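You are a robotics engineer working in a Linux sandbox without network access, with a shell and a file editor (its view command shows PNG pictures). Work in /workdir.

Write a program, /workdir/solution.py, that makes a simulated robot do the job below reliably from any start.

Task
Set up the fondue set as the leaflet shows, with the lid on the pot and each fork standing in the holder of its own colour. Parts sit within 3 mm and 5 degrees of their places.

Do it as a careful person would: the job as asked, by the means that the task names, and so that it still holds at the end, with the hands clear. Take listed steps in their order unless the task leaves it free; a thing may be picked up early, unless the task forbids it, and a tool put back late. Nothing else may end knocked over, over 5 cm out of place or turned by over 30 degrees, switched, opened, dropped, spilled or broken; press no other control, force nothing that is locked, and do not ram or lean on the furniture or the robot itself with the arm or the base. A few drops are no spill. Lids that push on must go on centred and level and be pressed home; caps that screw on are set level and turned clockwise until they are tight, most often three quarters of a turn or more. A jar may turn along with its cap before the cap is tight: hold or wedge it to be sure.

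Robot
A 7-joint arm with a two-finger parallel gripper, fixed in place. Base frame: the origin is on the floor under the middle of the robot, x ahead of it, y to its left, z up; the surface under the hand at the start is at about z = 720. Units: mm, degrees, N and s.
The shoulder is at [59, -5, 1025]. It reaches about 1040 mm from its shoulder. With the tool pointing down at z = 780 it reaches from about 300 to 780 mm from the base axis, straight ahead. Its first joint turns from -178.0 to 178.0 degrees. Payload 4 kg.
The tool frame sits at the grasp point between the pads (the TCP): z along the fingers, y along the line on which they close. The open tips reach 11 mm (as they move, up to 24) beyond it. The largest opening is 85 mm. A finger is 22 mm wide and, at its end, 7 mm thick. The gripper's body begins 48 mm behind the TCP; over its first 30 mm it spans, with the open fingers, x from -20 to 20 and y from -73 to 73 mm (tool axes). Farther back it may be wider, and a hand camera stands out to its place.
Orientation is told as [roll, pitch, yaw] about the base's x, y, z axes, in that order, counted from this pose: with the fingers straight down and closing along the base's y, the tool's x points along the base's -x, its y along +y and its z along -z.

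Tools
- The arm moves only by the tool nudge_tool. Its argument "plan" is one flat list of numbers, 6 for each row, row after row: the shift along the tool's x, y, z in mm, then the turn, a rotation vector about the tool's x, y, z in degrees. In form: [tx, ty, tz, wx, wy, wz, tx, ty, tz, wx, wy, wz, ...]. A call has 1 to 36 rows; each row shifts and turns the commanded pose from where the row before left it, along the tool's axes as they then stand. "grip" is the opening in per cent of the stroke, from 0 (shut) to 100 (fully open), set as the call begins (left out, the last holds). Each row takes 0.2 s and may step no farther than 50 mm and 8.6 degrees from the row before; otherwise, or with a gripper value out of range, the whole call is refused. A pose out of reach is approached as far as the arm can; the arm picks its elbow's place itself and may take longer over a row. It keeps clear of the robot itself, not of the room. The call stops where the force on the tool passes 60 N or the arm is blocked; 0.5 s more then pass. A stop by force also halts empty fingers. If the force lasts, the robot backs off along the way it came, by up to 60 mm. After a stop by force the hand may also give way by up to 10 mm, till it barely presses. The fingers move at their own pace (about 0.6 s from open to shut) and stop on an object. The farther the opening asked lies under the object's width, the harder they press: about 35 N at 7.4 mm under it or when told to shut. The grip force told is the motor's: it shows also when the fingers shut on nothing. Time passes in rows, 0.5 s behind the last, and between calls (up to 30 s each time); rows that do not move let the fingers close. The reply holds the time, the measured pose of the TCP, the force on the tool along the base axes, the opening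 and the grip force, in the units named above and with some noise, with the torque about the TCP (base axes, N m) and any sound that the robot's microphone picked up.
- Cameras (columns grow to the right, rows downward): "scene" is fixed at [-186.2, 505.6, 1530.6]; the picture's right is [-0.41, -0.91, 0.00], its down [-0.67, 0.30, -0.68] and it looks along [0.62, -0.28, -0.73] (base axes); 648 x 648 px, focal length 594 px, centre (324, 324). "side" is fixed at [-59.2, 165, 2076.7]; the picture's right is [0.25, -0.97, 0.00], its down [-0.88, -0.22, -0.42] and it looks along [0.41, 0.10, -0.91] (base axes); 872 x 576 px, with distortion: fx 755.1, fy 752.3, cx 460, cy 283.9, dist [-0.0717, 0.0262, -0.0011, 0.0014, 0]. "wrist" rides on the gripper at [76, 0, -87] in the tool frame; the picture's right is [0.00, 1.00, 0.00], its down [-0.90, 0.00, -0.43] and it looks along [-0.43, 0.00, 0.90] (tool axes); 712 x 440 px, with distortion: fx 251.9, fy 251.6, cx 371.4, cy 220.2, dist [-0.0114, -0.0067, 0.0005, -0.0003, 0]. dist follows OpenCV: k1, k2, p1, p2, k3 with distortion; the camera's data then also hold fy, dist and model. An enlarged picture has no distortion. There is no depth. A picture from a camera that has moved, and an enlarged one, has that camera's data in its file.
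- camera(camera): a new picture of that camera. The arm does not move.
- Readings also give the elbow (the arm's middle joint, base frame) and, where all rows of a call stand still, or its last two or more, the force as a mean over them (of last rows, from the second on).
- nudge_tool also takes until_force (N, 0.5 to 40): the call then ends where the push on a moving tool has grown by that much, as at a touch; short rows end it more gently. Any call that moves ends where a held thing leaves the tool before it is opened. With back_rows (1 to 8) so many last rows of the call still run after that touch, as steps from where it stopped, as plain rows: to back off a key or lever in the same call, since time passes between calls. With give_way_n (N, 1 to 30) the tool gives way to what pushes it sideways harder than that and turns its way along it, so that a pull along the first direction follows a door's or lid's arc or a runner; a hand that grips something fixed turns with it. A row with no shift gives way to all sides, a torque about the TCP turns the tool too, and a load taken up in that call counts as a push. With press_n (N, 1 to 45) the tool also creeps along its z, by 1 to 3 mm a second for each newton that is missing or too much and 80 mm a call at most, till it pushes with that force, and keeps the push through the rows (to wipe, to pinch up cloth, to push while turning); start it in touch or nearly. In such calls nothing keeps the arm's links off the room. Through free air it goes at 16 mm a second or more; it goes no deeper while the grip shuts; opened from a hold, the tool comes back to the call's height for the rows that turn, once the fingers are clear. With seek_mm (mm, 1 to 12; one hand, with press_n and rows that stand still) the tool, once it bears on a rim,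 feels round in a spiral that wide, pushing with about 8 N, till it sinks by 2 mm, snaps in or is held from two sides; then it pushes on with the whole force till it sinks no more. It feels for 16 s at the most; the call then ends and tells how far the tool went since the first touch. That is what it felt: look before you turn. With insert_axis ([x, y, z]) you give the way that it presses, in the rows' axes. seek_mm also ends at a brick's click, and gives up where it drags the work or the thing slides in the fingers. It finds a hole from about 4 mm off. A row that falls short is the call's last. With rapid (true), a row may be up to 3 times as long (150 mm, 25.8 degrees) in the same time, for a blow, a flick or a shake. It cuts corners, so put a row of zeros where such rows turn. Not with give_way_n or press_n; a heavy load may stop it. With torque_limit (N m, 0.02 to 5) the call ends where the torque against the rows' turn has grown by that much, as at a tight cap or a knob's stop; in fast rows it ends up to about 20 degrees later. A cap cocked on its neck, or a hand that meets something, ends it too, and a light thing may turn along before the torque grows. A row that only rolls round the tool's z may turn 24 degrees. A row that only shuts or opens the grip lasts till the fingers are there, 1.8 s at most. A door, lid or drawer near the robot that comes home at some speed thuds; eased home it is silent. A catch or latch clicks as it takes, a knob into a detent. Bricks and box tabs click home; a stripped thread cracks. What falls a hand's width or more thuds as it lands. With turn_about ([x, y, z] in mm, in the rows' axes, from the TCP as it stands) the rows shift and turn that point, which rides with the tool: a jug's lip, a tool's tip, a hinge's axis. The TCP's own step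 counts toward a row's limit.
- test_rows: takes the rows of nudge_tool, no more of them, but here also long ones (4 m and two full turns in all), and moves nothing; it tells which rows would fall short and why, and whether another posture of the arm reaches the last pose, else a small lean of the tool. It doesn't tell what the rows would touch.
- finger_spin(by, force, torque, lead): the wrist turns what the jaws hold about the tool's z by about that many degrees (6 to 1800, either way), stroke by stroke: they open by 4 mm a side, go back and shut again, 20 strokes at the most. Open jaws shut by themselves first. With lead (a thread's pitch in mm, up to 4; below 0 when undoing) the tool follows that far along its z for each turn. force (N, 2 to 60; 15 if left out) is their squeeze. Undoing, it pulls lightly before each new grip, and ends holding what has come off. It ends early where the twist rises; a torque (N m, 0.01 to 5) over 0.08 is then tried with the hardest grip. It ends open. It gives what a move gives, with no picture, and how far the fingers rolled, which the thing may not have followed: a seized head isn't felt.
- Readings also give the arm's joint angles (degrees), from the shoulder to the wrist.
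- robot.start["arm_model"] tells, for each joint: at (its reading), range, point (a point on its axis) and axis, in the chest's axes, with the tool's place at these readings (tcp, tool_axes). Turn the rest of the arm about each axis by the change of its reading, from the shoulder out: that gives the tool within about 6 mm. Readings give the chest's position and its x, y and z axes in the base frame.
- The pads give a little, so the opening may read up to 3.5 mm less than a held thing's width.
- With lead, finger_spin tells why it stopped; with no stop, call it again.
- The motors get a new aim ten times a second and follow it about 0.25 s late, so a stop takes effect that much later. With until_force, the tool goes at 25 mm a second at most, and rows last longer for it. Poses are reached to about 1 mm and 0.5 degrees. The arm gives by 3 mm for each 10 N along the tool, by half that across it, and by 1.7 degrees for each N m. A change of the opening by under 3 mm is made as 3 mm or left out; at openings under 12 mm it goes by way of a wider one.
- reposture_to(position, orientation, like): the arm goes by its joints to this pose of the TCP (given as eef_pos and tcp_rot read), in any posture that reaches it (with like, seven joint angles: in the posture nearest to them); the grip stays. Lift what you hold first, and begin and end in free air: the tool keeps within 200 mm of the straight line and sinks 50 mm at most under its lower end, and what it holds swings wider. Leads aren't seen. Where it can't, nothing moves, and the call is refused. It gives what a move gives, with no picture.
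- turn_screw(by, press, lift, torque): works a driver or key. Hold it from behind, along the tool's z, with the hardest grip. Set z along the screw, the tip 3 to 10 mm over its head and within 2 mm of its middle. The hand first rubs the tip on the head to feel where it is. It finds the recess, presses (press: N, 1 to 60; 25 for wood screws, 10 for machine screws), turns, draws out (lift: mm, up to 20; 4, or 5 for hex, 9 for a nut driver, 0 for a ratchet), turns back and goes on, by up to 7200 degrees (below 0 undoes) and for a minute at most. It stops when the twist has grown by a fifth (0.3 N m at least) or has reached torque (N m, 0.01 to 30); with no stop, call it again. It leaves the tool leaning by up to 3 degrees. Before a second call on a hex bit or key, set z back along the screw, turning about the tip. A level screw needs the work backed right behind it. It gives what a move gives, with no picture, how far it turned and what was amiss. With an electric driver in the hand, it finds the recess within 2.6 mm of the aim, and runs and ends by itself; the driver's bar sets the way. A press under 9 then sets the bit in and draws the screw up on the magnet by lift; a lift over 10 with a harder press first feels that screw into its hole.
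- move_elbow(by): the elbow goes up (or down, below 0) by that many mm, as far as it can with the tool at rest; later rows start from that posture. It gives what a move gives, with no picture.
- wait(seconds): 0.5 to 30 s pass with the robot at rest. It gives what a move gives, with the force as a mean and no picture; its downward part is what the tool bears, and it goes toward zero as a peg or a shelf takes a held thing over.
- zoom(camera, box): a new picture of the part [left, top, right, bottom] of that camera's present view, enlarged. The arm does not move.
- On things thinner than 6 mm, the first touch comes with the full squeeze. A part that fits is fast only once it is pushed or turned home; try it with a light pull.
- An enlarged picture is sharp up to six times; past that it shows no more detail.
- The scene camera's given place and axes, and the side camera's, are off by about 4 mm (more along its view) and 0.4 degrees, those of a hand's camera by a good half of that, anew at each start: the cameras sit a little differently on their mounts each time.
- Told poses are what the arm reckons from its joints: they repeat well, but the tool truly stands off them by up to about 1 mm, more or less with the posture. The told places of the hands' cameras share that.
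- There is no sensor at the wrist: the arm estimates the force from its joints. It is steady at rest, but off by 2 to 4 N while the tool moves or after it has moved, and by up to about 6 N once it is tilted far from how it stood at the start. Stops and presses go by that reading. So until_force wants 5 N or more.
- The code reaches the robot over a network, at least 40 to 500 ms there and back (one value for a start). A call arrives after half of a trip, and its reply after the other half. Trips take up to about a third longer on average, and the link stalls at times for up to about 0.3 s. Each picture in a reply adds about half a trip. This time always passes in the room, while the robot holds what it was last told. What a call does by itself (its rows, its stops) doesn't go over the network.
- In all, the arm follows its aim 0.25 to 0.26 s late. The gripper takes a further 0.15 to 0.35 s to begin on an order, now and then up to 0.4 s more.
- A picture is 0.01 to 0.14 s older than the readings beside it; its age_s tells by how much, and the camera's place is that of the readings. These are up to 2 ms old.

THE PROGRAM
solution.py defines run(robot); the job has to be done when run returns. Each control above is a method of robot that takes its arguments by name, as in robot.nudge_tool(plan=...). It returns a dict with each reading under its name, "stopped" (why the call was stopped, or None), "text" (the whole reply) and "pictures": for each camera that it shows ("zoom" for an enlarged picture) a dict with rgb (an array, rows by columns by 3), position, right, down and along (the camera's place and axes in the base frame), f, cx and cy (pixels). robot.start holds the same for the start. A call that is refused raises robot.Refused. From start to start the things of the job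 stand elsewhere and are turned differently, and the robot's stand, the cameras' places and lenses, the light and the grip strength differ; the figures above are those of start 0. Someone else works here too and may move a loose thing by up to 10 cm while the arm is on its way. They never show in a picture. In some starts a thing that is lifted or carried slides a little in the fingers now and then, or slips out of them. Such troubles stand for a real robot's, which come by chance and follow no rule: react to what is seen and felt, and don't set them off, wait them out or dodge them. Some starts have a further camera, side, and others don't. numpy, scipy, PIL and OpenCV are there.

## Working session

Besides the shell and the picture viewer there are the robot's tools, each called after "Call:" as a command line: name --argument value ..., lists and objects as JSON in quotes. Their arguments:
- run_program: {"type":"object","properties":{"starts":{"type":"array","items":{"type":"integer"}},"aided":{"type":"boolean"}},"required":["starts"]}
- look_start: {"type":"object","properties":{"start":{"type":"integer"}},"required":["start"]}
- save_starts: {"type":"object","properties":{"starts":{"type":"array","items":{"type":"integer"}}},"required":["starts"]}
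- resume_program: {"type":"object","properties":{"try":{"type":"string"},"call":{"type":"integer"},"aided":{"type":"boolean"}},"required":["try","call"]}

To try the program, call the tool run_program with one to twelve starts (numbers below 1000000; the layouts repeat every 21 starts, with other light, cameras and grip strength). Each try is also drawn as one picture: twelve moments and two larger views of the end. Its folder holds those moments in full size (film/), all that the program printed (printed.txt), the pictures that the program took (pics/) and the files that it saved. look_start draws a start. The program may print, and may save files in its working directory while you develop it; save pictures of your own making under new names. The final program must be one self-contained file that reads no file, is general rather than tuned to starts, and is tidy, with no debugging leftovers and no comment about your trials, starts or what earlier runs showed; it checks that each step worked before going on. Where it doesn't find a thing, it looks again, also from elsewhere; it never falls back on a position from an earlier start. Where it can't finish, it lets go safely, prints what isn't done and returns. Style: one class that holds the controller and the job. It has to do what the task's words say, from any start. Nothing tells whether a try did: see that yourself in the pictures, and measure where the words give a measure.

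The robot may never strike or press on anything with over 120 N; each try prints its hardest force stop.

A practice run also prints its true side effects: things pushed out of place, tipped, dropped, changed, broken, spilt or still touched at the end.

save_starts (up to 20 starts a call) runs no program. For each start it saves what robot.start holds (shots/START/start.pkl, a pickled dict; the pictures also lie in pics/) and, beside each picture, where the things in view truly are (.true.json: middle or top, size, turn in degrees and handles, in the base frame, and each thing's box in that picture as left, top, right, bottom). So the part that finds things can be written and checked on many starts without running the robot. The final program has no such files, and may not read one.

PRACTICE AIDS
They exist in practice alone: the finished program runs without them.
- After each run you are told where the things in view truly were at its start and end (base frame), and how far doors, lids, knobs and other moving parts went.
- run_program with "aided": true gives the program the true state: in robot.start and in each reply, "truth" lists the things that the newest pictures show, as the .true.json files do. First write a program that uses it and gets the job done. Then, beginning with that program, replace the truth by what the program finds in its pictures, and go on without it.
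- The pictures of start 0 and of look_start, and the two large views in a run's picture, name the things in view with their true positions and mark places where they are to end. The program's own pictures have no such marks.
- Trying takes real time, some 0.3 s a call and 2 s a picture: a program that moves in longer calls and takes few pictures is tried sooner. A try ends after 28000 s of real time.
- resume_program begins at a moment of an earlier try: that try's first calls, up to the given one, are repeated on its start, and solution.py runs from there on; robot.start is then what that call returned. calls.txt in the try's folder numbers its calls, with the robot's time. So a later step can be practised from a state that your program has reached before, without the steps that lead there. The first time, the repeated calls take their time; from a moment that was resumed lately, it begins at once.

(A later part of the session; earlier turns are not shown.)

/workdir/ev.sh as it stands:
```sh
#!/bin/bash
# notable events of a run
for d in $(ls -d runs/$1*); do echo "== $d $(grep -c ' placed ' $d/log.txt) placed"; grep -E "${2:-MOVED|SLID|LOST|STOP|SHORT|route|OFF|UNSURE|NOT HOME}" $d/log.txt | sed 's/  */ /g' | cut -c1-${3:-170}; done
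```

Call:
run_program --starts '[42,43,44,49,50,53]' --aided true

```text
start 42: the program ran to its end; ended at 1375 s after 606 calls; force stops 0; side effects: fo yellow on the floor; fo blue on the floor; fo orange on the floor; picture: runs/022_start42/film.png
truly, at the start (base frame, mm): fondue stand base middle [479.0, 316.0, 749.0], turned -45.0 degrees; burner cup middle [179.0, 298.0, 734.0], turned -131.0 degrees; fuel tin middle [272.0, 278.0, 738.0], turned -45.0 degrees; flame collar middle [386.0, 113.0, 728.0], turned 76.0 degrees; bowed leg middle [443.0, 624.0, 781.0], turned 40.0 degrees; bowed leg middle [476.0, 584.0, 781.0], turned 40.0 degrees; bowed leg middle [510.0, 545.0, 781.0], turned 40.0 degrees; pot ring middle [342.0, 484.0, 725.0], turned -23.0 degrees; fondue pot middle [706.0, 185.0, 751.0], turned 53.0 degrees; pot lid middle [563.0, 28.0, 740.0], turned -28.0 degrees; red fondue fork middle [242.0, 407.0, 808.0], turned -45.0 degrees; yellow fondue fork middle [181.0, 407.0, 808.0], turned -45.0 degrees; green fondue fork middle [272.0, 377.0, 808.0], turned -45.0 degrees; blue fondue fork middle [211.0, 376.0, 808.0], turned -45.0 degrees; white fondue fork middle [241.0, 346.0, 808.0], turned -45.0 degrees; orange fondue fork middle [212.0, 438.0, 808.0], turned -45.0 degrees
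truly, at the end (base frame, mm): fondue stand base middle [479.0, 316.0, 749.0], turned -45.0 degrees; burner cup middle [479.0, 317.0, 743.0], turned -177.0 degrees; fuel tin middle [478.0, 316.0, 751.0], turned 71.0 degrees; flame collar middle [479.0, 316.0, 765.0], turned 105.0 degrees; bowed leg middle [429.0, 266.0, 778.0], turned -135.0 degrees; bowed leg middle [460.0, 385.0, 778.0], turned 105.0 degrees; bowed leg middle [547.0, 298.0, 778.0], turned -15.0 degrees; pot ring middle [473.0, 310.0, 819.0], turned -45.0 degrees; fondue pot middle [479.0, 316.0, 849.0], turned 45.0 degrees; pot lid middle [479.0, 316.0, 894.0], turned 2.0 degrees; red fondue fork middle [403.0, 388.0, 812.0], turned 3.0 degrees; yellow fondue fork middle [-267.0, 362.0, 6.0], turned -35.0 degrees; green fondue fork middle [377.0, 310.0, 811.0], turned 180.0 degrees; blue fondue fork middle [-19.0, 257.0, 6.0], turned -76.0 degrees; white fondue fork middle [198.0, -39.0, 52.0], turned -26.0 degrees; orange fondue fork middle [178.0, 594.0, 6.0], turned 84.0 degrees

start 43: the program ran to its end; ended at 2080 s after 986 calls; force stops 5, the hardest at 97 N; side effects: fo blue on the floor; fo white on the floor; picture: runs/022_start43/film.png
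truly, at the start (base frame, mm): fondue stand base middle [514.0, 351.0, 749.0], turned -45.0 degrees; burner cup middle [295.0, 300.0, 734.0], turned 89.0 degrees; fuel tin middle [331.0, 211.0, 738.0], turned -9.0 degrees; flame collar middle [473.0, 141.0, 728.0], turned -23.0 degrees; bowed leg middle [498.0, 661.0, 781.0], turned 43.0 degrees; bowed leg middle [533.0, 622.0, 781.0], turned 43.0 degrees; bowed leg middle [569.0, 584.0, 781.0], turned 43.0 degrees; pot ring middle [378.0, 519.0, 725.0], turned -23.0 degrees; fondue pot middle [696.0, 199.0, 751.0], turned -48.0 degrees; pot lid middle [601.0, 59.0, 740.0], turned -53.0 degrees; red fondue fork middle [246.0, 436.0, 808.0], turned -49.0 degrees; yellow fondue fork middle [185.0, 439.0, 808.0], turned -49.0 degrees; green fondue fork middle [275.0, 404.0, 808.0], turned -49.0 degrees; blue fondue fork middle [213.0, 407.0, 808.0], turned -49.0 degrees; white fondue fork middle [242.0, 375.0, 808.0], turned -49.0 degrees; orange fondue fork middle [218.0, 468.0, 808.0], turned -49.0 degrees
truly, at the end (base frame, mm): fondue stand base middle [539.0, 259.0, 749.0], turned 11.0 degrees; burner cup middle [539.0, 260.0, 743.0], turned 145.0 degrees; fuel tin middle [539.0, 261.0, 751.0], turned 31.0 degrees; flame collar middle [539.0, 262.0, 765.0], turned 41.0 degrees; bowed leg middle [473.0, 284.0, 778.0], turned 161.0 degrees; bowed leg middle [593.0, 309.0, 778.0], turned 41.0 degrees; bowed leg middle [553.0, 187.0, 778.0], turned -79.0 degrees; pot ring middle [543.0, 256.0, 824.0], turned 12.0 degrees; fondue pot middle [541.0, 269.0, 853.0], turned 100.0 degrees; pot lid middle [541.0, 274.0, 897.0], turned 47.0 degrees; red fondue fork middle [556.0, 461.0, 726.0], turned -123.0 degrees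; yellow fondue fork middle [427.0, 177.0, 735.0], turned 98.0 degrees; green fondue fork middle [487.0, 173.0, 811.0], turned -139.0 degrees; blue fondue fork middle [-384.0, 259.0, 6.0], turned 44.0 degrees; white fondue fork middle [127.0, 223.0, 6.0], turned 71.0 degrees; orange fondue fork middle [635.0, 280.0, 811.0], turned -91.0 degrees

start 44: the program ran to its end; ended at 612 s after 260 calls; force stops 0; side effects: none; picture: runs/022_start44/film.png
truly, at the start (base frame, mm): fondue stand base middle [534.0, 248.0, 749.0], turned -43.0 degrees; burner cup middle [357.0, 165.0, 734.0], turned -132.0 degrees; fuel tin middle [420.0, 117.0, 738.0], turned -38.0 degrees; flame collar middle [450.0, 40.0, 728.0], turned -139.0 degrees; bowed leg middle [491.0, 570.0, 781.0], turned 43.0 degrees; bowed leg middle [527.0, 532.0, 781.0], turned 43.0 degrees; bowed leg middle [563.0, 494.0, 781.0], turned 43.0 degrees; pot ring middle [397.0, 458.0, 725.0], turned -47.0 degrees; fondue pot middle [798.0, 126.0, 751.0], turned -37.0 degrees; pot lid middle [686.0, -20.0, 740.0], turned -64.0 degrees; red fondue fork middle [288.0, 337.0, 808.0], turned -43.0 degrees; yellow fondue fork middle [227.0, 334.0, 808.0], turned -43.0 degrees; green fondue fork middle [319.0, 308.0, 808.0], turned -43.0 degrees; blue fondue fork middle [258.0, 305.0, 808.0], turned -43.0 degrees; white fondue fork middle [289.0, 276.0, 808.0], turned -43.0 degrees; orange fondue fork middle [256.0, 366.0, 808.0], turned -43.0 degrees
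truly, at the end (base frame, mm): fondue stand base middle [534.0, 248.0, 749.0], turned -43.0 degrees; burner cup middle [534.0, 248.0, 743.0], turned -86.0 degrees; fuel tin middle [535.0, 248.0, 751.0], turned 8.0 degrees; flame collar middle [536.0, 248.0, 765.0], turned -133.0 degrees; bowed leg middle [490.0, 569.0, 781.0], turned 42.0 degrees; bowed leg middle [532.0, 586.0, 732.0], turned -14.0 degrees; bowed leg middle [605.0, 231.0, 778.0], turned -13.0 degrees; pot ring middle [397.0, 458.0, 725.0], turned -47.0 degrees; fondue pot middle [798.0, 126.0, 751.0], turned -37.0 degrees; pot lid middle [686.0, -20.0, 740.0], turned -64.0 degrees; red fondue fork middle [288.0, 337.0, 808.0], turned -43.0 degrees; yellow fondue fork middle [227.0, 334.0, 808.0], turned -43.0 degrees; green fondue fork middle [319.0, 308.0, 808.0], turned -43.0 degrees; blue fondue fork middle [258.0, 305.0, 808.0], turned -43.0 degrees; white fondue fork middle [289.0, 276.0, 808.0], turned -43.0 degrees; orange fondue fork middle [256.0, 366.0, 808.0], turned -43.0 degrees
Stopped: the second leg is not to be found

start 49: the program ran to its end; ended at 1156 s after 431 calls; force stops 0; side effects: none; picture: runs/022_start49/film.png
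truly, at the start (base frame, mm): fondue stand base middle [479.0, 316.0, 749.0], turned -45.0 degrees; burner cup middle [289.0, 244.0, 734.0], turned -52.0 degrees; fuel tin middle [376.0, 135.0, 738.0], turned 142.0 degrees; flame collar middle [436.0, 83.0, 728.0], turned -126.0 degrees; bowed leg middle [454.0, 616.0, 781.0], turned 50.0 degrees; bowed leg middle [494.0, 583.0, 781.0], turned 50.0 degrees; bowed leg middle [534.0, 550.0, 781.0], turned 50.0 degrees; pot ring middle [344.0, 486.0, 725.0], turned -28.0 degrees; fondue pot middle [720.0, 216.0, 751.0], turned -64.0 degrees; pot lid middle [569.0, 119.0, 740.0], turned -46.0 degrees; red fondue fork middle [234.0, 403.0, 808.0], turned -52.0 degrees; yellow fondue fork middle [173.0, 410.0, 808.0], turned -52.0 degrees; green fondue fork middle [260.0, 369.0, 808.0], turned -52.0 degrees; blue fondue fork middle [199.0, 376.0, 808.0], turned -52.0 degrees; white fondue fork middle [225.0, 342.0, 808.0], turned -52.0 degrees; orange fondue fork middle [207.0, 437.0, 808.0], turned -52.0 degrees
truly, at the end (base frame, mm): fondue stand base middle [479.0, 316.0, 749.0], turned -45.0 degrees; burner cup middle [480.0, 316.0, 743.0], turned -111.0 degrees; fuel tin middle [480.0, 316.0, 751.0], turned 172.0 degrees; flame collar middle [480.0, 316.0, 765.0], turned -105.0 degrees; bowed leg middle [453.0, 616.0, 781.0], turned 49.0 degrees; bowed leg middle [514.0, 614.0, 736.0], turned -33.0 degrees; bowed leg middle [549.0, 297.0, 778.0], turned -15.0 degrees; pot ring middle [344.0, 486.0, 725.0], turned -28.0 degrees; fondue pot middle [720.0, 216.0, 751.0], turned -64.0 degrees; pot lid middle [569.0, 119.0, 740.0], turned -46.0 degrees; red fondue fork middle [234.0, 403.0, 808.0], turned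 -52.0 degrees; yellow fondue fork middle [173.0, 410.0, 808.0], turned -52.0 degrees; green fondue fork middle [260.0, 369.0, 808.0], turned -52.0 degrees; blue fondue fork middle [199.0, 376.0, 808.0], turned -52.0 degrees; white fondue fork middle [225.0, 342.0, 808.0], turned -52.0 degrees; orange fondue fork middle [207.0, 437.0, 808.0], turned -52.0 degrees
Stopped: the second leg is not to be found

start 50: the program ran to its end; ended at 603 s after 248 calls; force stops 0; side effects: none; picture: runs/022_start50/film.png
truly, at the start (base frame, mm): fondue stand base middle [514.0, 281.0, 749.0], turned -45.0 degrees; burner cup middle [309.0, 237.0, 734.0], turned -43.0 degrees; fuel tin middle [383.0, 158.0, 738.0], turned -165.0 degrees; flame collar middle [473.0, 68.0, 728.0], turned -71.0 degrees; bowed leg middle [472.0, 595.0, 781.0], turned 47.0 degrees; bowed leg middle [510.0, 559.0, 781.0], turned 47.0 degrees; bowed leg middle [548.0, 523.0, 781.0], turned 47.0 degrees; pot ring middle [378.0, 448.0, 725.0], turned -23.0 degrees; fondue pot middle [811.0, 166.0, 751.0], turned 124.0 degrees; pot lid middle [706.0, -20.0, 740.0], turned 172.0 degrees; red fondue fork middle [248.0, 355.0, 808.0], turned -28.0 degrees; yellow fondue fork middle [190.0, 336.0, 808.0], turned -28.0 degrees; green fondue fork middle [286.0, 335.0, 808.0], turned -28.0 degrees; blue fondue fork middle [228.0, 316.0, 808.0], turned -28.0 degrees; white fondue fork middle [265.0, 296.0, 808.0], turned -28.0 degrees; orange fondue fork middle [210.0, 375.0, 808.0], turned -28.0 degrees
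truly, at the end (base frame, mm): fondue stand base middle [514.0, 281.0, 749.0], turned -45.0 degrees; burner cup middle [514.0, 281.0, 743.0], turned -33.0 degrees; fuel tin middle [515.0, 283.0, 751.0], turned -173.0 degrees; flame collar middle [515.0, 283.0, 765.0], turned -29.0 degrees; bowed leg middle [472.0, 594.0, 781.0], turned 45.0 degrees; bowed leg middle [523.0, 590.0, 741.0], turned -31.0 degrees; bowed leg middle [463.0, 229.0, 778.0], turned -135.0 degrees; pot ring middle [378.0, 448.0, 725.0], turned -23.0 degrees; fondue pot middle [811.0, 166.0, 751.0], turned 124.0 degrees; pot lid middle [706.0, -20.0, 740.0], turned 172.0 degrees; red fondue fork middle [248.0, 355.0, 808.0], turned -28.0 degrees; yellow fondue fork middle [190.0, 336.0, 808.0], turned -28.0 degrees; green fondue fork middle [286.0, 335.0, 808.0], turned -28.0 degrees; blue fondue fork middle [228.0, 316.0, 808.0], turned -28.0 degrees; white fondue fork middle [265.0, 296.0, 808.0], turned -28.0 degrees; orange fondue fork middle [210.0, 375.0, 808.0], turned -28.0 degrees
Stopped: the second leg is not to be found

start 53: the program ran to its end; ended at 696 s after 260 calls; force stops 0; side effects: none; picture: runs/022_start53/film.png
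truly, at the start (base frame, mm): fondue stand base middle [585.0, 210.0, 749.0], turned -45.0 degrees; burner cup middle [404.0, 148.0, 734.0], turned 41.0 degrees; fuel tin middle [313.0, 186.0, 738.0], turned 128.0 degrees; flame collar middle [509.0, 40.0, 728.0], turned -45.0 degrees; bowed leg middle [557.0, 502.0, 781.0], turned 53.0 degrees; bowed leg middle [599.0, 470.0, 781.0], turned 53.0 degrees; bowed leg middle [640.0, 439.0, 781.0], turned 53.0 degrees; pot ring middle [448.0, 377.0, 725.0], turned -23.0 degrees; fondue pot middle [861.0, 93.0, 751.0], turned -172.0 degrees; pot lid middle [681.0, -93.0, 740.0], turned -2.0 degrees; red fondue fork middle [351.0, 300.0, 808.0], turned -38.0 degrees; yellow fondue fork middle [290.0, 292.0, 808.0], turned -38.0 degrees; green fondue fork middle [385.0, 273.0, 808.0], turned -38.0 degrees; blue fondue fork middle [324.0, 265.0, 808.0], turned -38.0 degrees; white fondue fork middle [357.0, 239.0, 808.0], turned -38.0 degrees; orange fondue fork middle [317.0, 326.0, 808.0], turned -38.0 degrees
truly, at the end (base frame, mm): fondue stand base middle [585.0, 210.0, 749.0], turned -45.0 degrees; burner cup middle [586.0, 210.0, 743.0], turned 27.0 degrees; fuel tin middle [586.0, 209.0, 751.0], turned 83.0 degrees; flame collar middle [585.0, 209.0, 765.0], turned -45.0 degrees; bowed leg middle [557.0, 502.0, 781.0], turned 53.0 degrees; bowed leg middle [635.0, 511.0, 725.0], turned -159.0 degrees; bowed leg middle [654.0, 191.0, 778.0], turned -15.0 degrees; pot ring middle [448.0, 377.0, 725.0], turned -23.0 degrees; fondue pot middle [861.0, 93.0, 751.0], turned -172.0 degrees; pot lid middle [681.0, -93.0, 740.0], turned -2.0 degrees; red fondue fork middle [351.0, 300.0, 808.0], turned -38.0 degrees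; yellow fondue fork middle [290.0, 292.0, 808.0], turned -38.0 degrees; green fondue fork middle [385.0, 273.0, 808.0], turned -38.0 degrees; blue fondue fork middle [324.0, 265.0, 808.0], turned -38.0 degrees; white fondue fork middle [357.0, 239.0, 808.0], turned -38.0 degrees; orange fondue fork middle [317.0, 326.0, 808.0], turned -38.0 degrees
Stopped: the second leg lies where the fingers cannot get at it
```

```bash
cd /workdir; ./ev.sh 022 "DROPPED|STOPPED|SHORT|route|NOT HOME|closely|placed.*OFF" 150
```

```text
== runs/022_start42 11 placed
 213.7 #97 DROPPED first leg after 82.01 [536.9, 505.0, 862.3]
 255.8 #115 closely first leg 0.71 [603.35 413.29 725.48] TRUE-mine [ 0.7 -1.3 -0.5] tilt 90/89.6
 302.1 #136 closely first leg 0.76 [392.27 122.5 725.75] TRUE-mine [ 0.7 -0.5 -0.8] tilt 90/89.8
 370.4 #166 DROPPED second leg after 23.09 [479.5, 588.4, 855.8]
 406.4 #181 closely second leg 0.53 [478.52 587.89 786.23] TRUE-mine [ 1.5 -0.9 0.8] tilt 11/11.0
 459.9 #209 DROPPED third leg after 42.83 [446.7, 627.5, 856.3]
 504.3 #227 closely third leg 0.22 [243.13 218.09 736.95] TRUE-mine [216.9 167.9 41.1] tilt 2/89.0 OFF
 518.3 #233 closely third leg 0.13 [258.76 416.34 739.07] TRUE-mine [201.2 -30.3 38.9] tilt 2/99.4 OFF
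 530.0 #239 closely third leg 0.12 [251.78 189.4 776.14] TRUE-mine [208.2 196.6 1.9] tilt 2/105.6 OFF
 592.3 #255 closely third leg 0.52 [439.05 625.5 781.03] TRUE-mine [ 2. -0.5 -0. ] tilt 5/6.2
 751.0 #335 DROPPED blue fork after 141.02 [203.3, 369.9, 1044.5]
 800.2 #357 STOPPED the blue fork is not to be found [([-19.0, 257.0, 6.0], 90)]
 832.8 #366 DROPPED white fork after 239.98 [393.3, 231.3, 957.9]
 869.1 #384 closely white fork 0.15 [396.62 61.36 733.9 ] TRUE-mine [-198.6 -100.4 -681.9] tilt 90/95.8 OFF
 880.7 #390 closely white fork 0.21 [421.11 35.02 727.25] TRUE-mine [-223.1 -74. -675.3] tilt 90/90.8 OFF
 891.5 #396 closely white fork 0.1 [283.68 63.39 785.77] TRUE-mine [ -85.7 -102.4 -733.8] tilt 90/56.2 OFF
 935.8 #412 closely white fork 0.33 [576.24 580.53 732.31] TRUE-mine [-378.2 -619.5 -680.3] tilt 90/84.3 OFF
 946.5 #418 closely white fork 0.28 [676.36 479.01 727.07] TRUE-mine [-478.4 -518. -675.1] tilt 90/88.3 OFF
 956.6 #424 closely white fork 0.25 [861.31 312. 729.68] TRUE-mine [-663.3 -351. -677.7] tilt 90/92.6 OFF
 956.6 #424 STOPPED the white fork lies where the fingers cannot get at it [([198.0, -39.0, 52.0], 90)]
 981.2 #434 DROPPED orange fork after 141.19 [202.7, 429.9, 1044.1]
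1053.0 #462 closely orange fork 0.22 [511.67 529. 754.23] TRUE-mine [-333.7 65. -748.2] tilt 90/91.7 OFF
1053.0 #462 STOPPED the orange fork is not to be found [([178.0, 594.0, 6.0], 90)]
1110.7 #491 DROPPED yellow fork after 142.95 [274.2, 342.9, 951.8]
1182.6 #519 closely yellow fork 0.07 [846.23 -1.09 784.29] TRUE-mine [-1113.2 363.1 -778.3] tilt 90/132.2 OFF
1193.1 #525 closely yellow fork 0.03 [915.45 -45.33 789.56] TRUE-mine [-1182.5 407.3 -783.6] tilt 90/40.7 OFF
1204.4 #531 closely yellow fork 0.01 [801.02 16.19 854.18] TRUE-mine [-1068. 345.8 -848.2] tilt 90/123.3 OFF
1215.3 #537 closely yellow fork 0.01 [798.84 30.89 871.17] TRUE-mine [-1065.8 331.1 -865.2] tilt 90/129.0 OFF
1215.3 #537 STOPPED the yellow fork is not to be found [([-267.0, 362.0, 6.0], 90)]
1240.3 #547 DROPPED red fork after 152.34 [368.3, 396.2, 958.2]
1276.7 #565 closely red fork 0.71 [316.83 411.03 728.57] TRUE-mine [ 1.2 -0. 0.4] tilt 92/91.4
1325.2 #586 closely red fork 0.74 [411.57 68.23 726.78] TRUE-mine [ 0.4 -0.2 -0.8] tilt 90/89.8
1343.6 #594 route lacks 0.72 [23. 23.]
== runs/022_start43 11 placed
 184.0 #95 DROPPED first leg after 131.05 [608.6, 497.1, 868.9]
 220.2 #113 closely first leg 0.02 [394.88 149.2 733.71] TRUE-mine [247.1 265.8 -8.7] tilt 90/97.2 OFF
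 231.0 #119 closely first leg 0.05 [390.9 158.58 770.99] TRUE-mine [251.1 256.4 -46. ] tilt 90/109.6 OFF
 241.2 #125 closely first leg 0.04 [419.07 126.41 754.94] TRUE-mine [222.9 288.6 -29.9] tilt 90/81.8 OFF
 299.1 #141 closely first leg 0.71 [641.9 415.4 725.45] TRUE-mine [ 0.1 -0.4 -0.5] tilt 90/89.7
 356.7 #170 DROPPED second leg after 268.64 [626.9, 405.7, 880.2]
 392.3 #188 closely second leg 0.03 [396.63 147.51 732.88] TRUE-mine [ 66.4 152.5 45.1] tilt 2/97.9 OFF
 404.7 #194 closely second leg 0.16 [439.42 332.56 725.44] TRUE-mine [ 23.6 -32.6 52.6] tilt 2/90.2 OFF
 414.4 #200 closely second leg 0.03 [421.83 122. 742.88] TRUE-mine [ 41.2 178. 35.1] tilt 2/98.6 OFF
 472.5 #216 closely second leg 0.7 [680.4 420.43 725.04] TRUE-mine [ 0.6 -0.4 -0. ] tilt 90/89.5
 513.8 #237 closely second leg 0.78 [481.36 150.41 724.81] TRUE-mine [-0.4 -0.4 0.2] tilt 90/89.7
 574.8 #267 DROPPED third leg after 114.05 [494.2, 574.9, 849.6]
 612.2 #285 closely third leg 0.19 [439.49 332.11 738.47] TRUE-mine [ 23.5 -32.1 39.5] tilt 2/90.9 OFF
 624.9 #291 closely third leg 0.07 [321.11 629.2 776.21] TRUE-mine [168.9 -17.2 -37.2] tilt 73/85.7 OFF
 636.1 #297 closely third leg 0.05 [298.84 602.03 790.16] TRUE-mine [191.2 10. -51.2] tilt 73/98.6 OFF
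 696.5 #313 closely third leg 0.67 [490.3 612.45 739.38] TRUE-mine [-0.3 -0.5 -0.4] tilt 73/72.3
 741.4 #335 closely third leg 0.74 [467.29 144.59 725.27] TRUE-mine [ 0.7 0.4 -0.3] tilt 90/89.8
 818.4 #373 closely ring 0.64 [389.55 527.3 725.45] TRUE-mine [ 0.6 0.9 -0.4] tilt 0/0.2
 853.2 #391 closely ring 0.61 [422.03 574.12 725.67] TRUE-mine [-0.1 0.4 -0.6] tilt 0/0.4
 960.1 #453 DROPPED blue fork after 84.36 [205.6, 400.7, 987.8]
1005.1 #475 STOPPED the blue fork is not to be found [([-384.0, 259.0, 6.0], 90)]
1033.7 #484 DROPPED white fork after 89.62 [274.1, 302.2, 940.6]
1068.1 #502 closely white fork 0.19 [454.83 70.32 726.07] TRUE-mine [-327.8 152.7 -720.1] tilt 90/89.5 OFF
1077.3 #508 closely white fork 0.17 [430.53 97.7 732.45] TRUE-mine [-303.5 125.3 -726.5] tilt 90/94.5 OFF
1087.5 #514 closely white fork 0.13 [361.09 114.47 848.16] TRUE-mine [-234.1 108.5 -842.2] tilt 90/156.1 OFF
1127.9 #530 closely white fork 0.36 [634.33 589.16 733.53] TRUE-mine [-507.3 -366.2 -727.5] tilt 90/82.8 OFF
1136.8 #536 closely white fork 0.28 [853.16 379.41 734.66] TRUE-mine [-726.2 -156.4 -728.7] tilt 90/96.1 OFF
1147.2 #542 closely white fork 0.33 [741.78 483.18 728.37] TRUE-mine [-614.8 -260.2 -722.4] tilt 90/91.5 OFF
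1147.2 #542 STOPPED the white fork lies where the fingers cannot get at it [([127.0, 223.0, 6.0], 90)]
1168.5 #552 DROPPED orange fork after 113.27 [209.7, 460.6, 1016.2]
1233.3 #580 closely orange fork 0.66 [211.06 461.55 820.32] TRUE-mine [-0.1 0.5 0.7] tilt 12/12.4
1317.4 #624 DROPPED yellow fork after 117.95 [263.4, 383.7, 946.7]
1351.3 #642 closely yellow fork 0.71 [356.66 363.38 732.01] TRUE-mine [ 0.3 0.6 -1. ] tilt 84/83.7
1369.1 #649 route lacks 5.17 [ 1.01 23. ]
1377.7 #650 SHORT [422.0, 188.4, 787.3] [21.1, 36.2, -8.6, 113.3, 9.4, 30.8, 105.7] 22.9
1382.8 #655 SHORT [426.8, 182.5, 764.2] [22.4, 38.8, -6.1, 115.0, 10.8, 25.2, 102.5] 25.3
1383.9 #656 NOT HOME
1390.0 #662 SHORT [427.1, 182.5, 766.6] [21.6, 38.6, -7.3, 114.6, 11.9, 26.1, 102.2] 24.4
1391.3 #663 NOT HOME
1395.3 #667 SHORT [426.7, 182.9, 780.5] [20.5, 37.2, -8.7, 113.3, 11.5, 29.8, 101.7] 25.3
1410.7 #676 closely yellow fork 0.04 [511.2 121.25 759.1 ] TRUE-mine [-84.2 55.8 -24.1] tilt 90/90.8 OFF
1437.5 #689 closely yellow fork 0.64 [427.25 176.84 735.25] TRUE-mine [-0.2 0.2 -0.3] tilt 90/89.2
1451.6 #693 SHORT [403.8, 317.6, 1021.9] [51.3, 23.2, 12.9, 82.0, -4.9, 75.7, -13.2] 85.1
1472.6 #705 closely yellow fork 0.64 [427.11 176.77 735.91] TRUE-mine [-0.1 0.2 -0.9] tilt 90/89.7
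1487.1 #709 SHORT [403.1, 318.7, 1024.2] [51.5, 23.5, 12.9, 81.1, -4.6, 76.7, -13.0] 85.1
1508.4 #721 closely yellow fork 0.68 [427.07 176.81 735.28] TRUE-mine [-0.1 0.2 -0.3] tilt 90/89.3
1522.7 #725 SHORT [404.3, 319.0, 1022.6] [52.1, 23.8, 13.7, 81.0, -4.8, 76.7, -13.1] 85.1
1544.4 #737 closely yellow fork 0.66 [427.12 176.73 735.1 ] TRUE-mine [-0.1 0.3 -0.1] tilt 90/89.2
1577.2 #752 closely yellow fork 0.69 [427.07 176.81 735.66] TRUE-mine [-0.1 0.2 -0.7] tilt 90/89.3
1577.2 #752 STOPPED the yellow fork could not be put in its place [([427.0, 177.0, 735.0], 90)]
1597.4 #763 DROPPED red fork after 58.27 [282.2, 434.8, 939.1]
1632.6 #781 closely red fork 0.64 [262.23 450.14 772.08] TRUE-mine [-0.2 -0.1 -0.1] tilt 90/89.8
1699.3 #812 closely red fork 0.66 [395.15 373.99 726. ] TRUE-mine [-0.1 0. -0. ] tilt 90/89.7
1715.4 #820 route lacks 0.61 [ 2.43 23. ]
1767.4 #844 closely red fork 0.74 [401.87 437.21 726.03] TRUE-mine [ 0.1 -0.2 -0. ] tilt 90/89.8
1785.7 #852 route lacks 17.31 [ 6.99 23. ]
1837.2 #876 closely red fork 0.19 [427.99 312.67 774.45] TRUE-mine [ 49. 166.3 -48.5] tilt 90/89.4 OFF
1847.0 #882 closely red fork 0.1 [437.94 293.87 758.04] TRUE-mine [ 39.1 185.1 -32. ] tilt 90/101.8 OFF
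1856.7 #888 closely red fork 0.08 [562.46 301.35 770.7 ] TRUE-mine [-85.5 177.7 -44.7] tilt 90/84.2 OFF
1900.2 #904 closely red fork 0.75 [477.45 478.58 726.21] TRUE-mine [-0.4 0.4 -0.2] tilt 90/89.6
1943.8 #925 closely red fork 0.77 [343.32 274.2 726.17] TRUE-mine [-0.3 -0.2 -0.2] tilt 90/89.9
2011.0 #957 closely red fork 0.1 [555.5 335.77 815.37] TRUE-mine [ 0.5 125.2 -89.4] tilt 90/102.7 OFF
2022.4 #963 closely red fork 0.1 [445.21 200.39 754.1 ] TRUE-mine [110.8 260.6 -28.1] tilt 90/77.8 OFF
2032.5 #969 closely red fork 0.12 [438.43 290.26 781.85] TRUE-mine [117.6 170.7 -55.8] tilt 90/100.5 OFF
2076.7 #985 closely red fork 0.64 [556.26 460.81 725.82] TRUE-mine [-0.3 0.2 0.2] tilt 90/89.4
2076.7 #985 STOPPED the red fork could not be put in its place [([556.0, 461.0, 726.0], 90)]
== runs/022_start44 4 placed
 198.1 #97 DROPPED first leg after 80.17 [590.7, 456.2, 862.3]
 237.0 #115 closely first leg 0.01 [422.75 85.43 785.05] TRUE-mine [104.2 446.6 -4.1] tilt 5/76.6 OFF
 249.8 #121 closely first leg 0.29 [602.82 227.41 785.37] TRUE-mine [ -8.8 280.6 -60.4] tilt 90/166.1 OFF
 262.1 #127 closely first leg 0.07 [542.63 280.71 730.68] TRUE-mine [ 51.4 227.3 -5.7] tilt 90/82.8 OFF
 321.9 #143 closely first leg 0.72 [593.81 507.9 726.15] TRUE-mine [ 0.2 0.1 -1.1] tilt 90/88.8
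 368.8 #165 closely first leg 0.73 [453.66 50.4 726.36] TRUE-mine [ 1.3 0.6 -1.4] tilt 90/89.1
 377.3 #167 SHORT row 14 (row 14: joint 6, 7 at its end (1 is at the shoulder); short by [468.7, -18.6, 955.1] [-45.3, 96.4, -143.9, 109.1, -103.0, -1
 378.6 #168 SHORT row 3 (row 3: joint 6, 7 at its end (1 is at the shoulder); short by 2 [468.6, -16.8, 955.4] [-45.2, 96.3, -143.7, 109.2, -103.1, -1
 380.9 #170 SHORT row 2 (row 2: joint 6, 7 at its end (1 is at the shoulder); short by 2 [467.0, -15.7, 1064.2] [-44.8, 81.7, -146.3, 96.7, -111.5, -1
 455.8 #200 DROPPED second leg after 25.04 [531.4, 535.8, 855.8]
 497.8 #218 closely second leg 0.12 [367.48 529.11 782.99] TRUE-mine [122.5 39.9 -2. ] tilt 5/88.0 OFF
 509.5 #224 closely second leg 0.1 [339.63 498.57 785.54] TRUE-mine [150.4 70.4 -4.5] tilt 5/72.6 OFF
 521.0 #230 closely second leg 0.04 [549.15 281.97 732.29] TRUE-mine [ 55.9 -51. 45.7] tilt 2/99.4 OFF
 583.1 #246 closely second leg 0.05 [906.48 638.15 757.8 ] TRUE-mine [-374.5 -52.1 -25.8] tilt 100/109.3 OFF
 593.7 #252 closely second leg 0.05 [900.97 623.82 783.68] TRUE-mine [-369. -37.8 -51.7] tilt 100/92.3 OFF
 604.5 #258 closely second leg 0.06 [887.9 606.21 791.64] TRUE-mine [-355.9 -20.2 -59.6] tilt 100/58.1 OFF
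 604.5 #258 STOPPED the second leg is not to be found [([490.0, 569.0, 781.0], 5), ([532.0, 586.0, 732.0], 100), ([605.0, 231.0, 778.0], 2)]
 604.5 #258 STOPPED the second leg is not to be found
== runs/022_start49 4 placed
 224.6 #98 DROPPED first leg after 131.65 [574.2, 463.5, 869.8]
 268.9 #116 closely first leg 0.14 [339.26 118.95 737.13] TRUE-mine [249.7 394.1 -12.1] tilt 90/88.7 OFF
 283.4 #122 closely first leg 0.27 [540.57 294.84 779.62] TRUE-mine [ 48.4 218.2 -54.6] tilt 90/20.5 OFF
 297.7 #128 closely first leg 0.13 [510.73 327.46 730.85] TRUE-mine [ 78.3 185.5 -5.8] tilt 90/93.1 OFF
 363.2 #144 closely first leg 0.62 [589.52 513.07 725.83] TRUE-mine [-0.5 -0.1 -0.8] tilt 90/89.0
 412.2 #165 closely first leg 0.66 [445.19 89.5 727.05] TRUE-mine [-0.2 -0.5 -2.1] tilt 90/88.4
 453.4 #181 NOT HOME
 466.0 #189 NOT HOME
 498.3 #199 NOT HOME
 539.4 #219 NOT HOME
 553.1 #227 NOT HOME
 612.0 #250 DROPPED second leg after 27.43 [496.8, 588.5, 854.9]
 657.7 #268 closely second leg 0.1 [289.96 592.73 791.41] TRUE-mine [163. 23.3 -10.4] tilt 5/110.3 OFF
 671.0 #274 closely second leg 0.04 [260.2 564.57 787.51] TRUE-mine [192.8 51.4 -6.5] tilt 5/83.3 OFF
 683.9 #280 closely second leg 0.29 [462.9 380.82 783.2 ] TRUE-mine [ 86.1 -83.8 -5.2] tilt 2/169.3 OFF
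 750.0 #296 closely second leg 0.26 [513.96 613.3 734.55] TRUE-mine [0. 0.7 1.4] tilt 85/85.0
 766.7 #302 closely second leg 0.16 [ 80.2 248.32 800.86] TRUE-mine [468.8 48.7 -22.9] tilt 2/93.9 OFF
 779.5 #308 closely second leg 0.21 [124.09 215.06 751.47] TRUE-mine [424.9 81.9 26.5] tilt 2/68.9 OFF
 840.2 #329 closely second leg 0.07 [286.89 589.17 796.2 ] TRUE-mine [166.1 26.8 -15.2] tilt 5/81.3 OFF
 853.2 #335 closely second leg 0.29 [461.82 381.6 782.55] TRUE-mine [ 87.2 -84.6 -4.5] tilt 2/173.8 OFF
 869.0 #341 closely second leg 0.04 [263.31 567.53 783.85] TRUE-mine [189.7 48.5 -2.8] tilt 5/85.4 OFF
 936.8 #357 closely second leg 0.24 [514.28 612.4 734.8 ] TRUE-mine [-0.3 1.6 1.2] tilt 85/84.6
 953.2 #363 closely second leg 0.2 [ 87.65 234.43 769.52] TRUE-mine [461.3 62.6 8.5] tilt 2/88.7 OFF
 965.9 #369 closely second leg 0.2 [126.31 209.79 740.21] TRUE-mine [422.7 87.2 37.8] tilt 2/74.9 OFF
1025.1 #389 closely second leg 0.06 [287.61 591.61 786.81] TRUE-mine [165.4 24.4 -5.8] tilt 5/95.4 OFF
1039.0 #395 closely second leg 0.06 [263.17 567.04 793.38] TRUE-mine [189.8 49. -12.4] tilt 5/99.9 OFF
1052.7 #401 closely second leg 0.06 [504.24 344.79 728.8 ] TRUE-mine [ 44.8 -47.8 49.2] tilt 2/90.0 OFF
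1118.2 #417 closely second leg 0.21 [513.84 612.66 737.89] TRUE-mine [ 0.2 1.3 -1.9] tilt 85/84.5
1135.0 #423 closely second leg 0.16 [ 81. 244.23 792.86] TRUE-mine [468. 52.8 -14.9] tilt 2/82.0 OFF
1147.7 #429 closely second leg 0.21 [123.29 215.75 752.74] TRUE-mine [425.7 81.2 25.3] tilt 2/71.2 OFF
1147.7 #429 STOPPED the second leg is not to be found [([453.0, 616.0, 781.0], 5), ([514.0, 614.0, 736.0], 85), ([549.0, 297.0, 778.0], 2)]
1147.7 #429 STOPPED the second leg is not to be found
== runs/022_start50 4 placed
 208.5 #98 DROPPED first leg after 59.44 [564.7, 504.7, 859.7]
 249.3 #116 closely first leg 0.21 [575.22 260.01 832.5 ] TRUE-mine [ 42.8 211. -107.5] tilt 90/16.7 OFF
 261.9 #122 closely first leg 0.28 [584.72 262.39 788.35] TRUE-mine [ 33.3 208.6 -63.3] tilt 90/164.0 OFF
 324.5 #138 closely first leg 0.74 [618.67 471.56 725.7 ] TRUE-mine [-0.7 -0.6 -0.7] tilt 90/89.9
 373.9 #159 closely first leg 0.74 [466.65 76.19 725.54] TRUE-mine [-0.6 -0.2 -0.5] tilt 90/89.8
 435.8 #188 DROPPED second leg after 33.54 [514.3, 563.3, 855.3]
 478.1 #206 closely second leg 0.12 [522.04 315.38 727.32] TRUE-mine [-59. -86.4 50.7] tilt 2/90.4 OFF
 489.5 #212 closely second leg 0.21 [579.91 257.23 829.64] TRUE-mine [-116.9 -28.2 -51.6] tilt 2/4.8 OFF
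 503.2 #218 closely second leg 0.26 [502.72 347.28 779.41] TRUE-mine [ -39.7 -118.3 -1.4] tilt 2/162.4 OFF
 567.5 #234 closely second leg 0.04 [826.51 651.06 793.96] TRUE-mine [-303.5 -61.1 -53. ] tilt 113/114.3 OFF
 583.3 #240 closely second leg 0.12 [160.56 168.08 750.08] TRUE-mine [302.4 60.9 27.9] tilt 2/102.0 OFF
 595.4 #246 closely second leg 0.08 [142.93 228.84 781.14] TRUE-mine [320.1 0.2 -3.1] tilt 2/92.5 OFF
 595.4 #246 STOPPED the second leg is not to be found [([472.0, 594.0, 781.0], 5), ([523.0, 590.0, 741.0], 113), ([463.0, 229.0, 778.0], 2)]
 595.4 #246 STOPPED the second leg is not to be found
== runs/022_start53 4 placed
 228.4 #97 DROPPED first leg after 102.8 [670.8, 377.2, 865.3]
 272.3 #115 closely first leg 0.0 [604.37 202.68 728.76] TRUE-mine [111.6 222.3 -3.8] tilt 90/93.9 OFF
 285.4 #121 closely first leg 0.25 [853.56 359.9 741.67] TRUE-mine [-137.6 65.1 -16.7] tilt 90/114.9 OFF
 299.3 #127 closely first leg 0.27 [648.94 193.53 782.01] TRUE-mine [ 67.1 231.5 -57. ] tilt 90/173.9 OFF
 366.1 #143 closely first leg 0.63 [715.7 425.42 725.57] TRUE-mine [ 0.3 -0.4 -0.6] tilt 90/89.3
 416.5 #164 closely first leg 0.74 [512.48 50.46 725.54] TRUE-mine [-0.5 -0.5 -0.5] tilt 90/89.3
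 473.6 #182 closely first leg 0.77 [505.26 4.98 725.97] TRUE-mine [-0.3 0. -1. ] tilt 90/89.8
 549.9 #212 DROPPED second leg after 45.2 [596.8, 457.3, 859.4]
 595.2 #230 closely second leg 0.26 [568.34 271.08 780.72] TRUE-mine [ 85.7 -80.1 -2.7] tilt 1/167.8 OFF
 608.9 #236 closely second leg 0.03 [582.69 247.29 736.28] TRUE-mine [ 71.3 -56.3 41.7] tilt 1/83.4 OFF
 622.3 #242 closely second leg 0.11 [620.97 224.26 728.25] TRUE-mine [ 33. -33.3 49.7] tilt 1/87.7 OFF
 687.4 #258 closely second leg 0.73 [635.82 511.03 725.62] TRUE-mine [-0.8 -0. -0.6] tilt 90/89.5
 687.4 #258 STOPPED the second leg lies where the fingers cannot get at it [([557.0, 502.0, 781.0], 5), ([635.0, 511.0, 725.0], 90), ([654.0, 191.0, 7
 687.4 #258 STOPPED the second leg lies where the fingers cannot get at it
```

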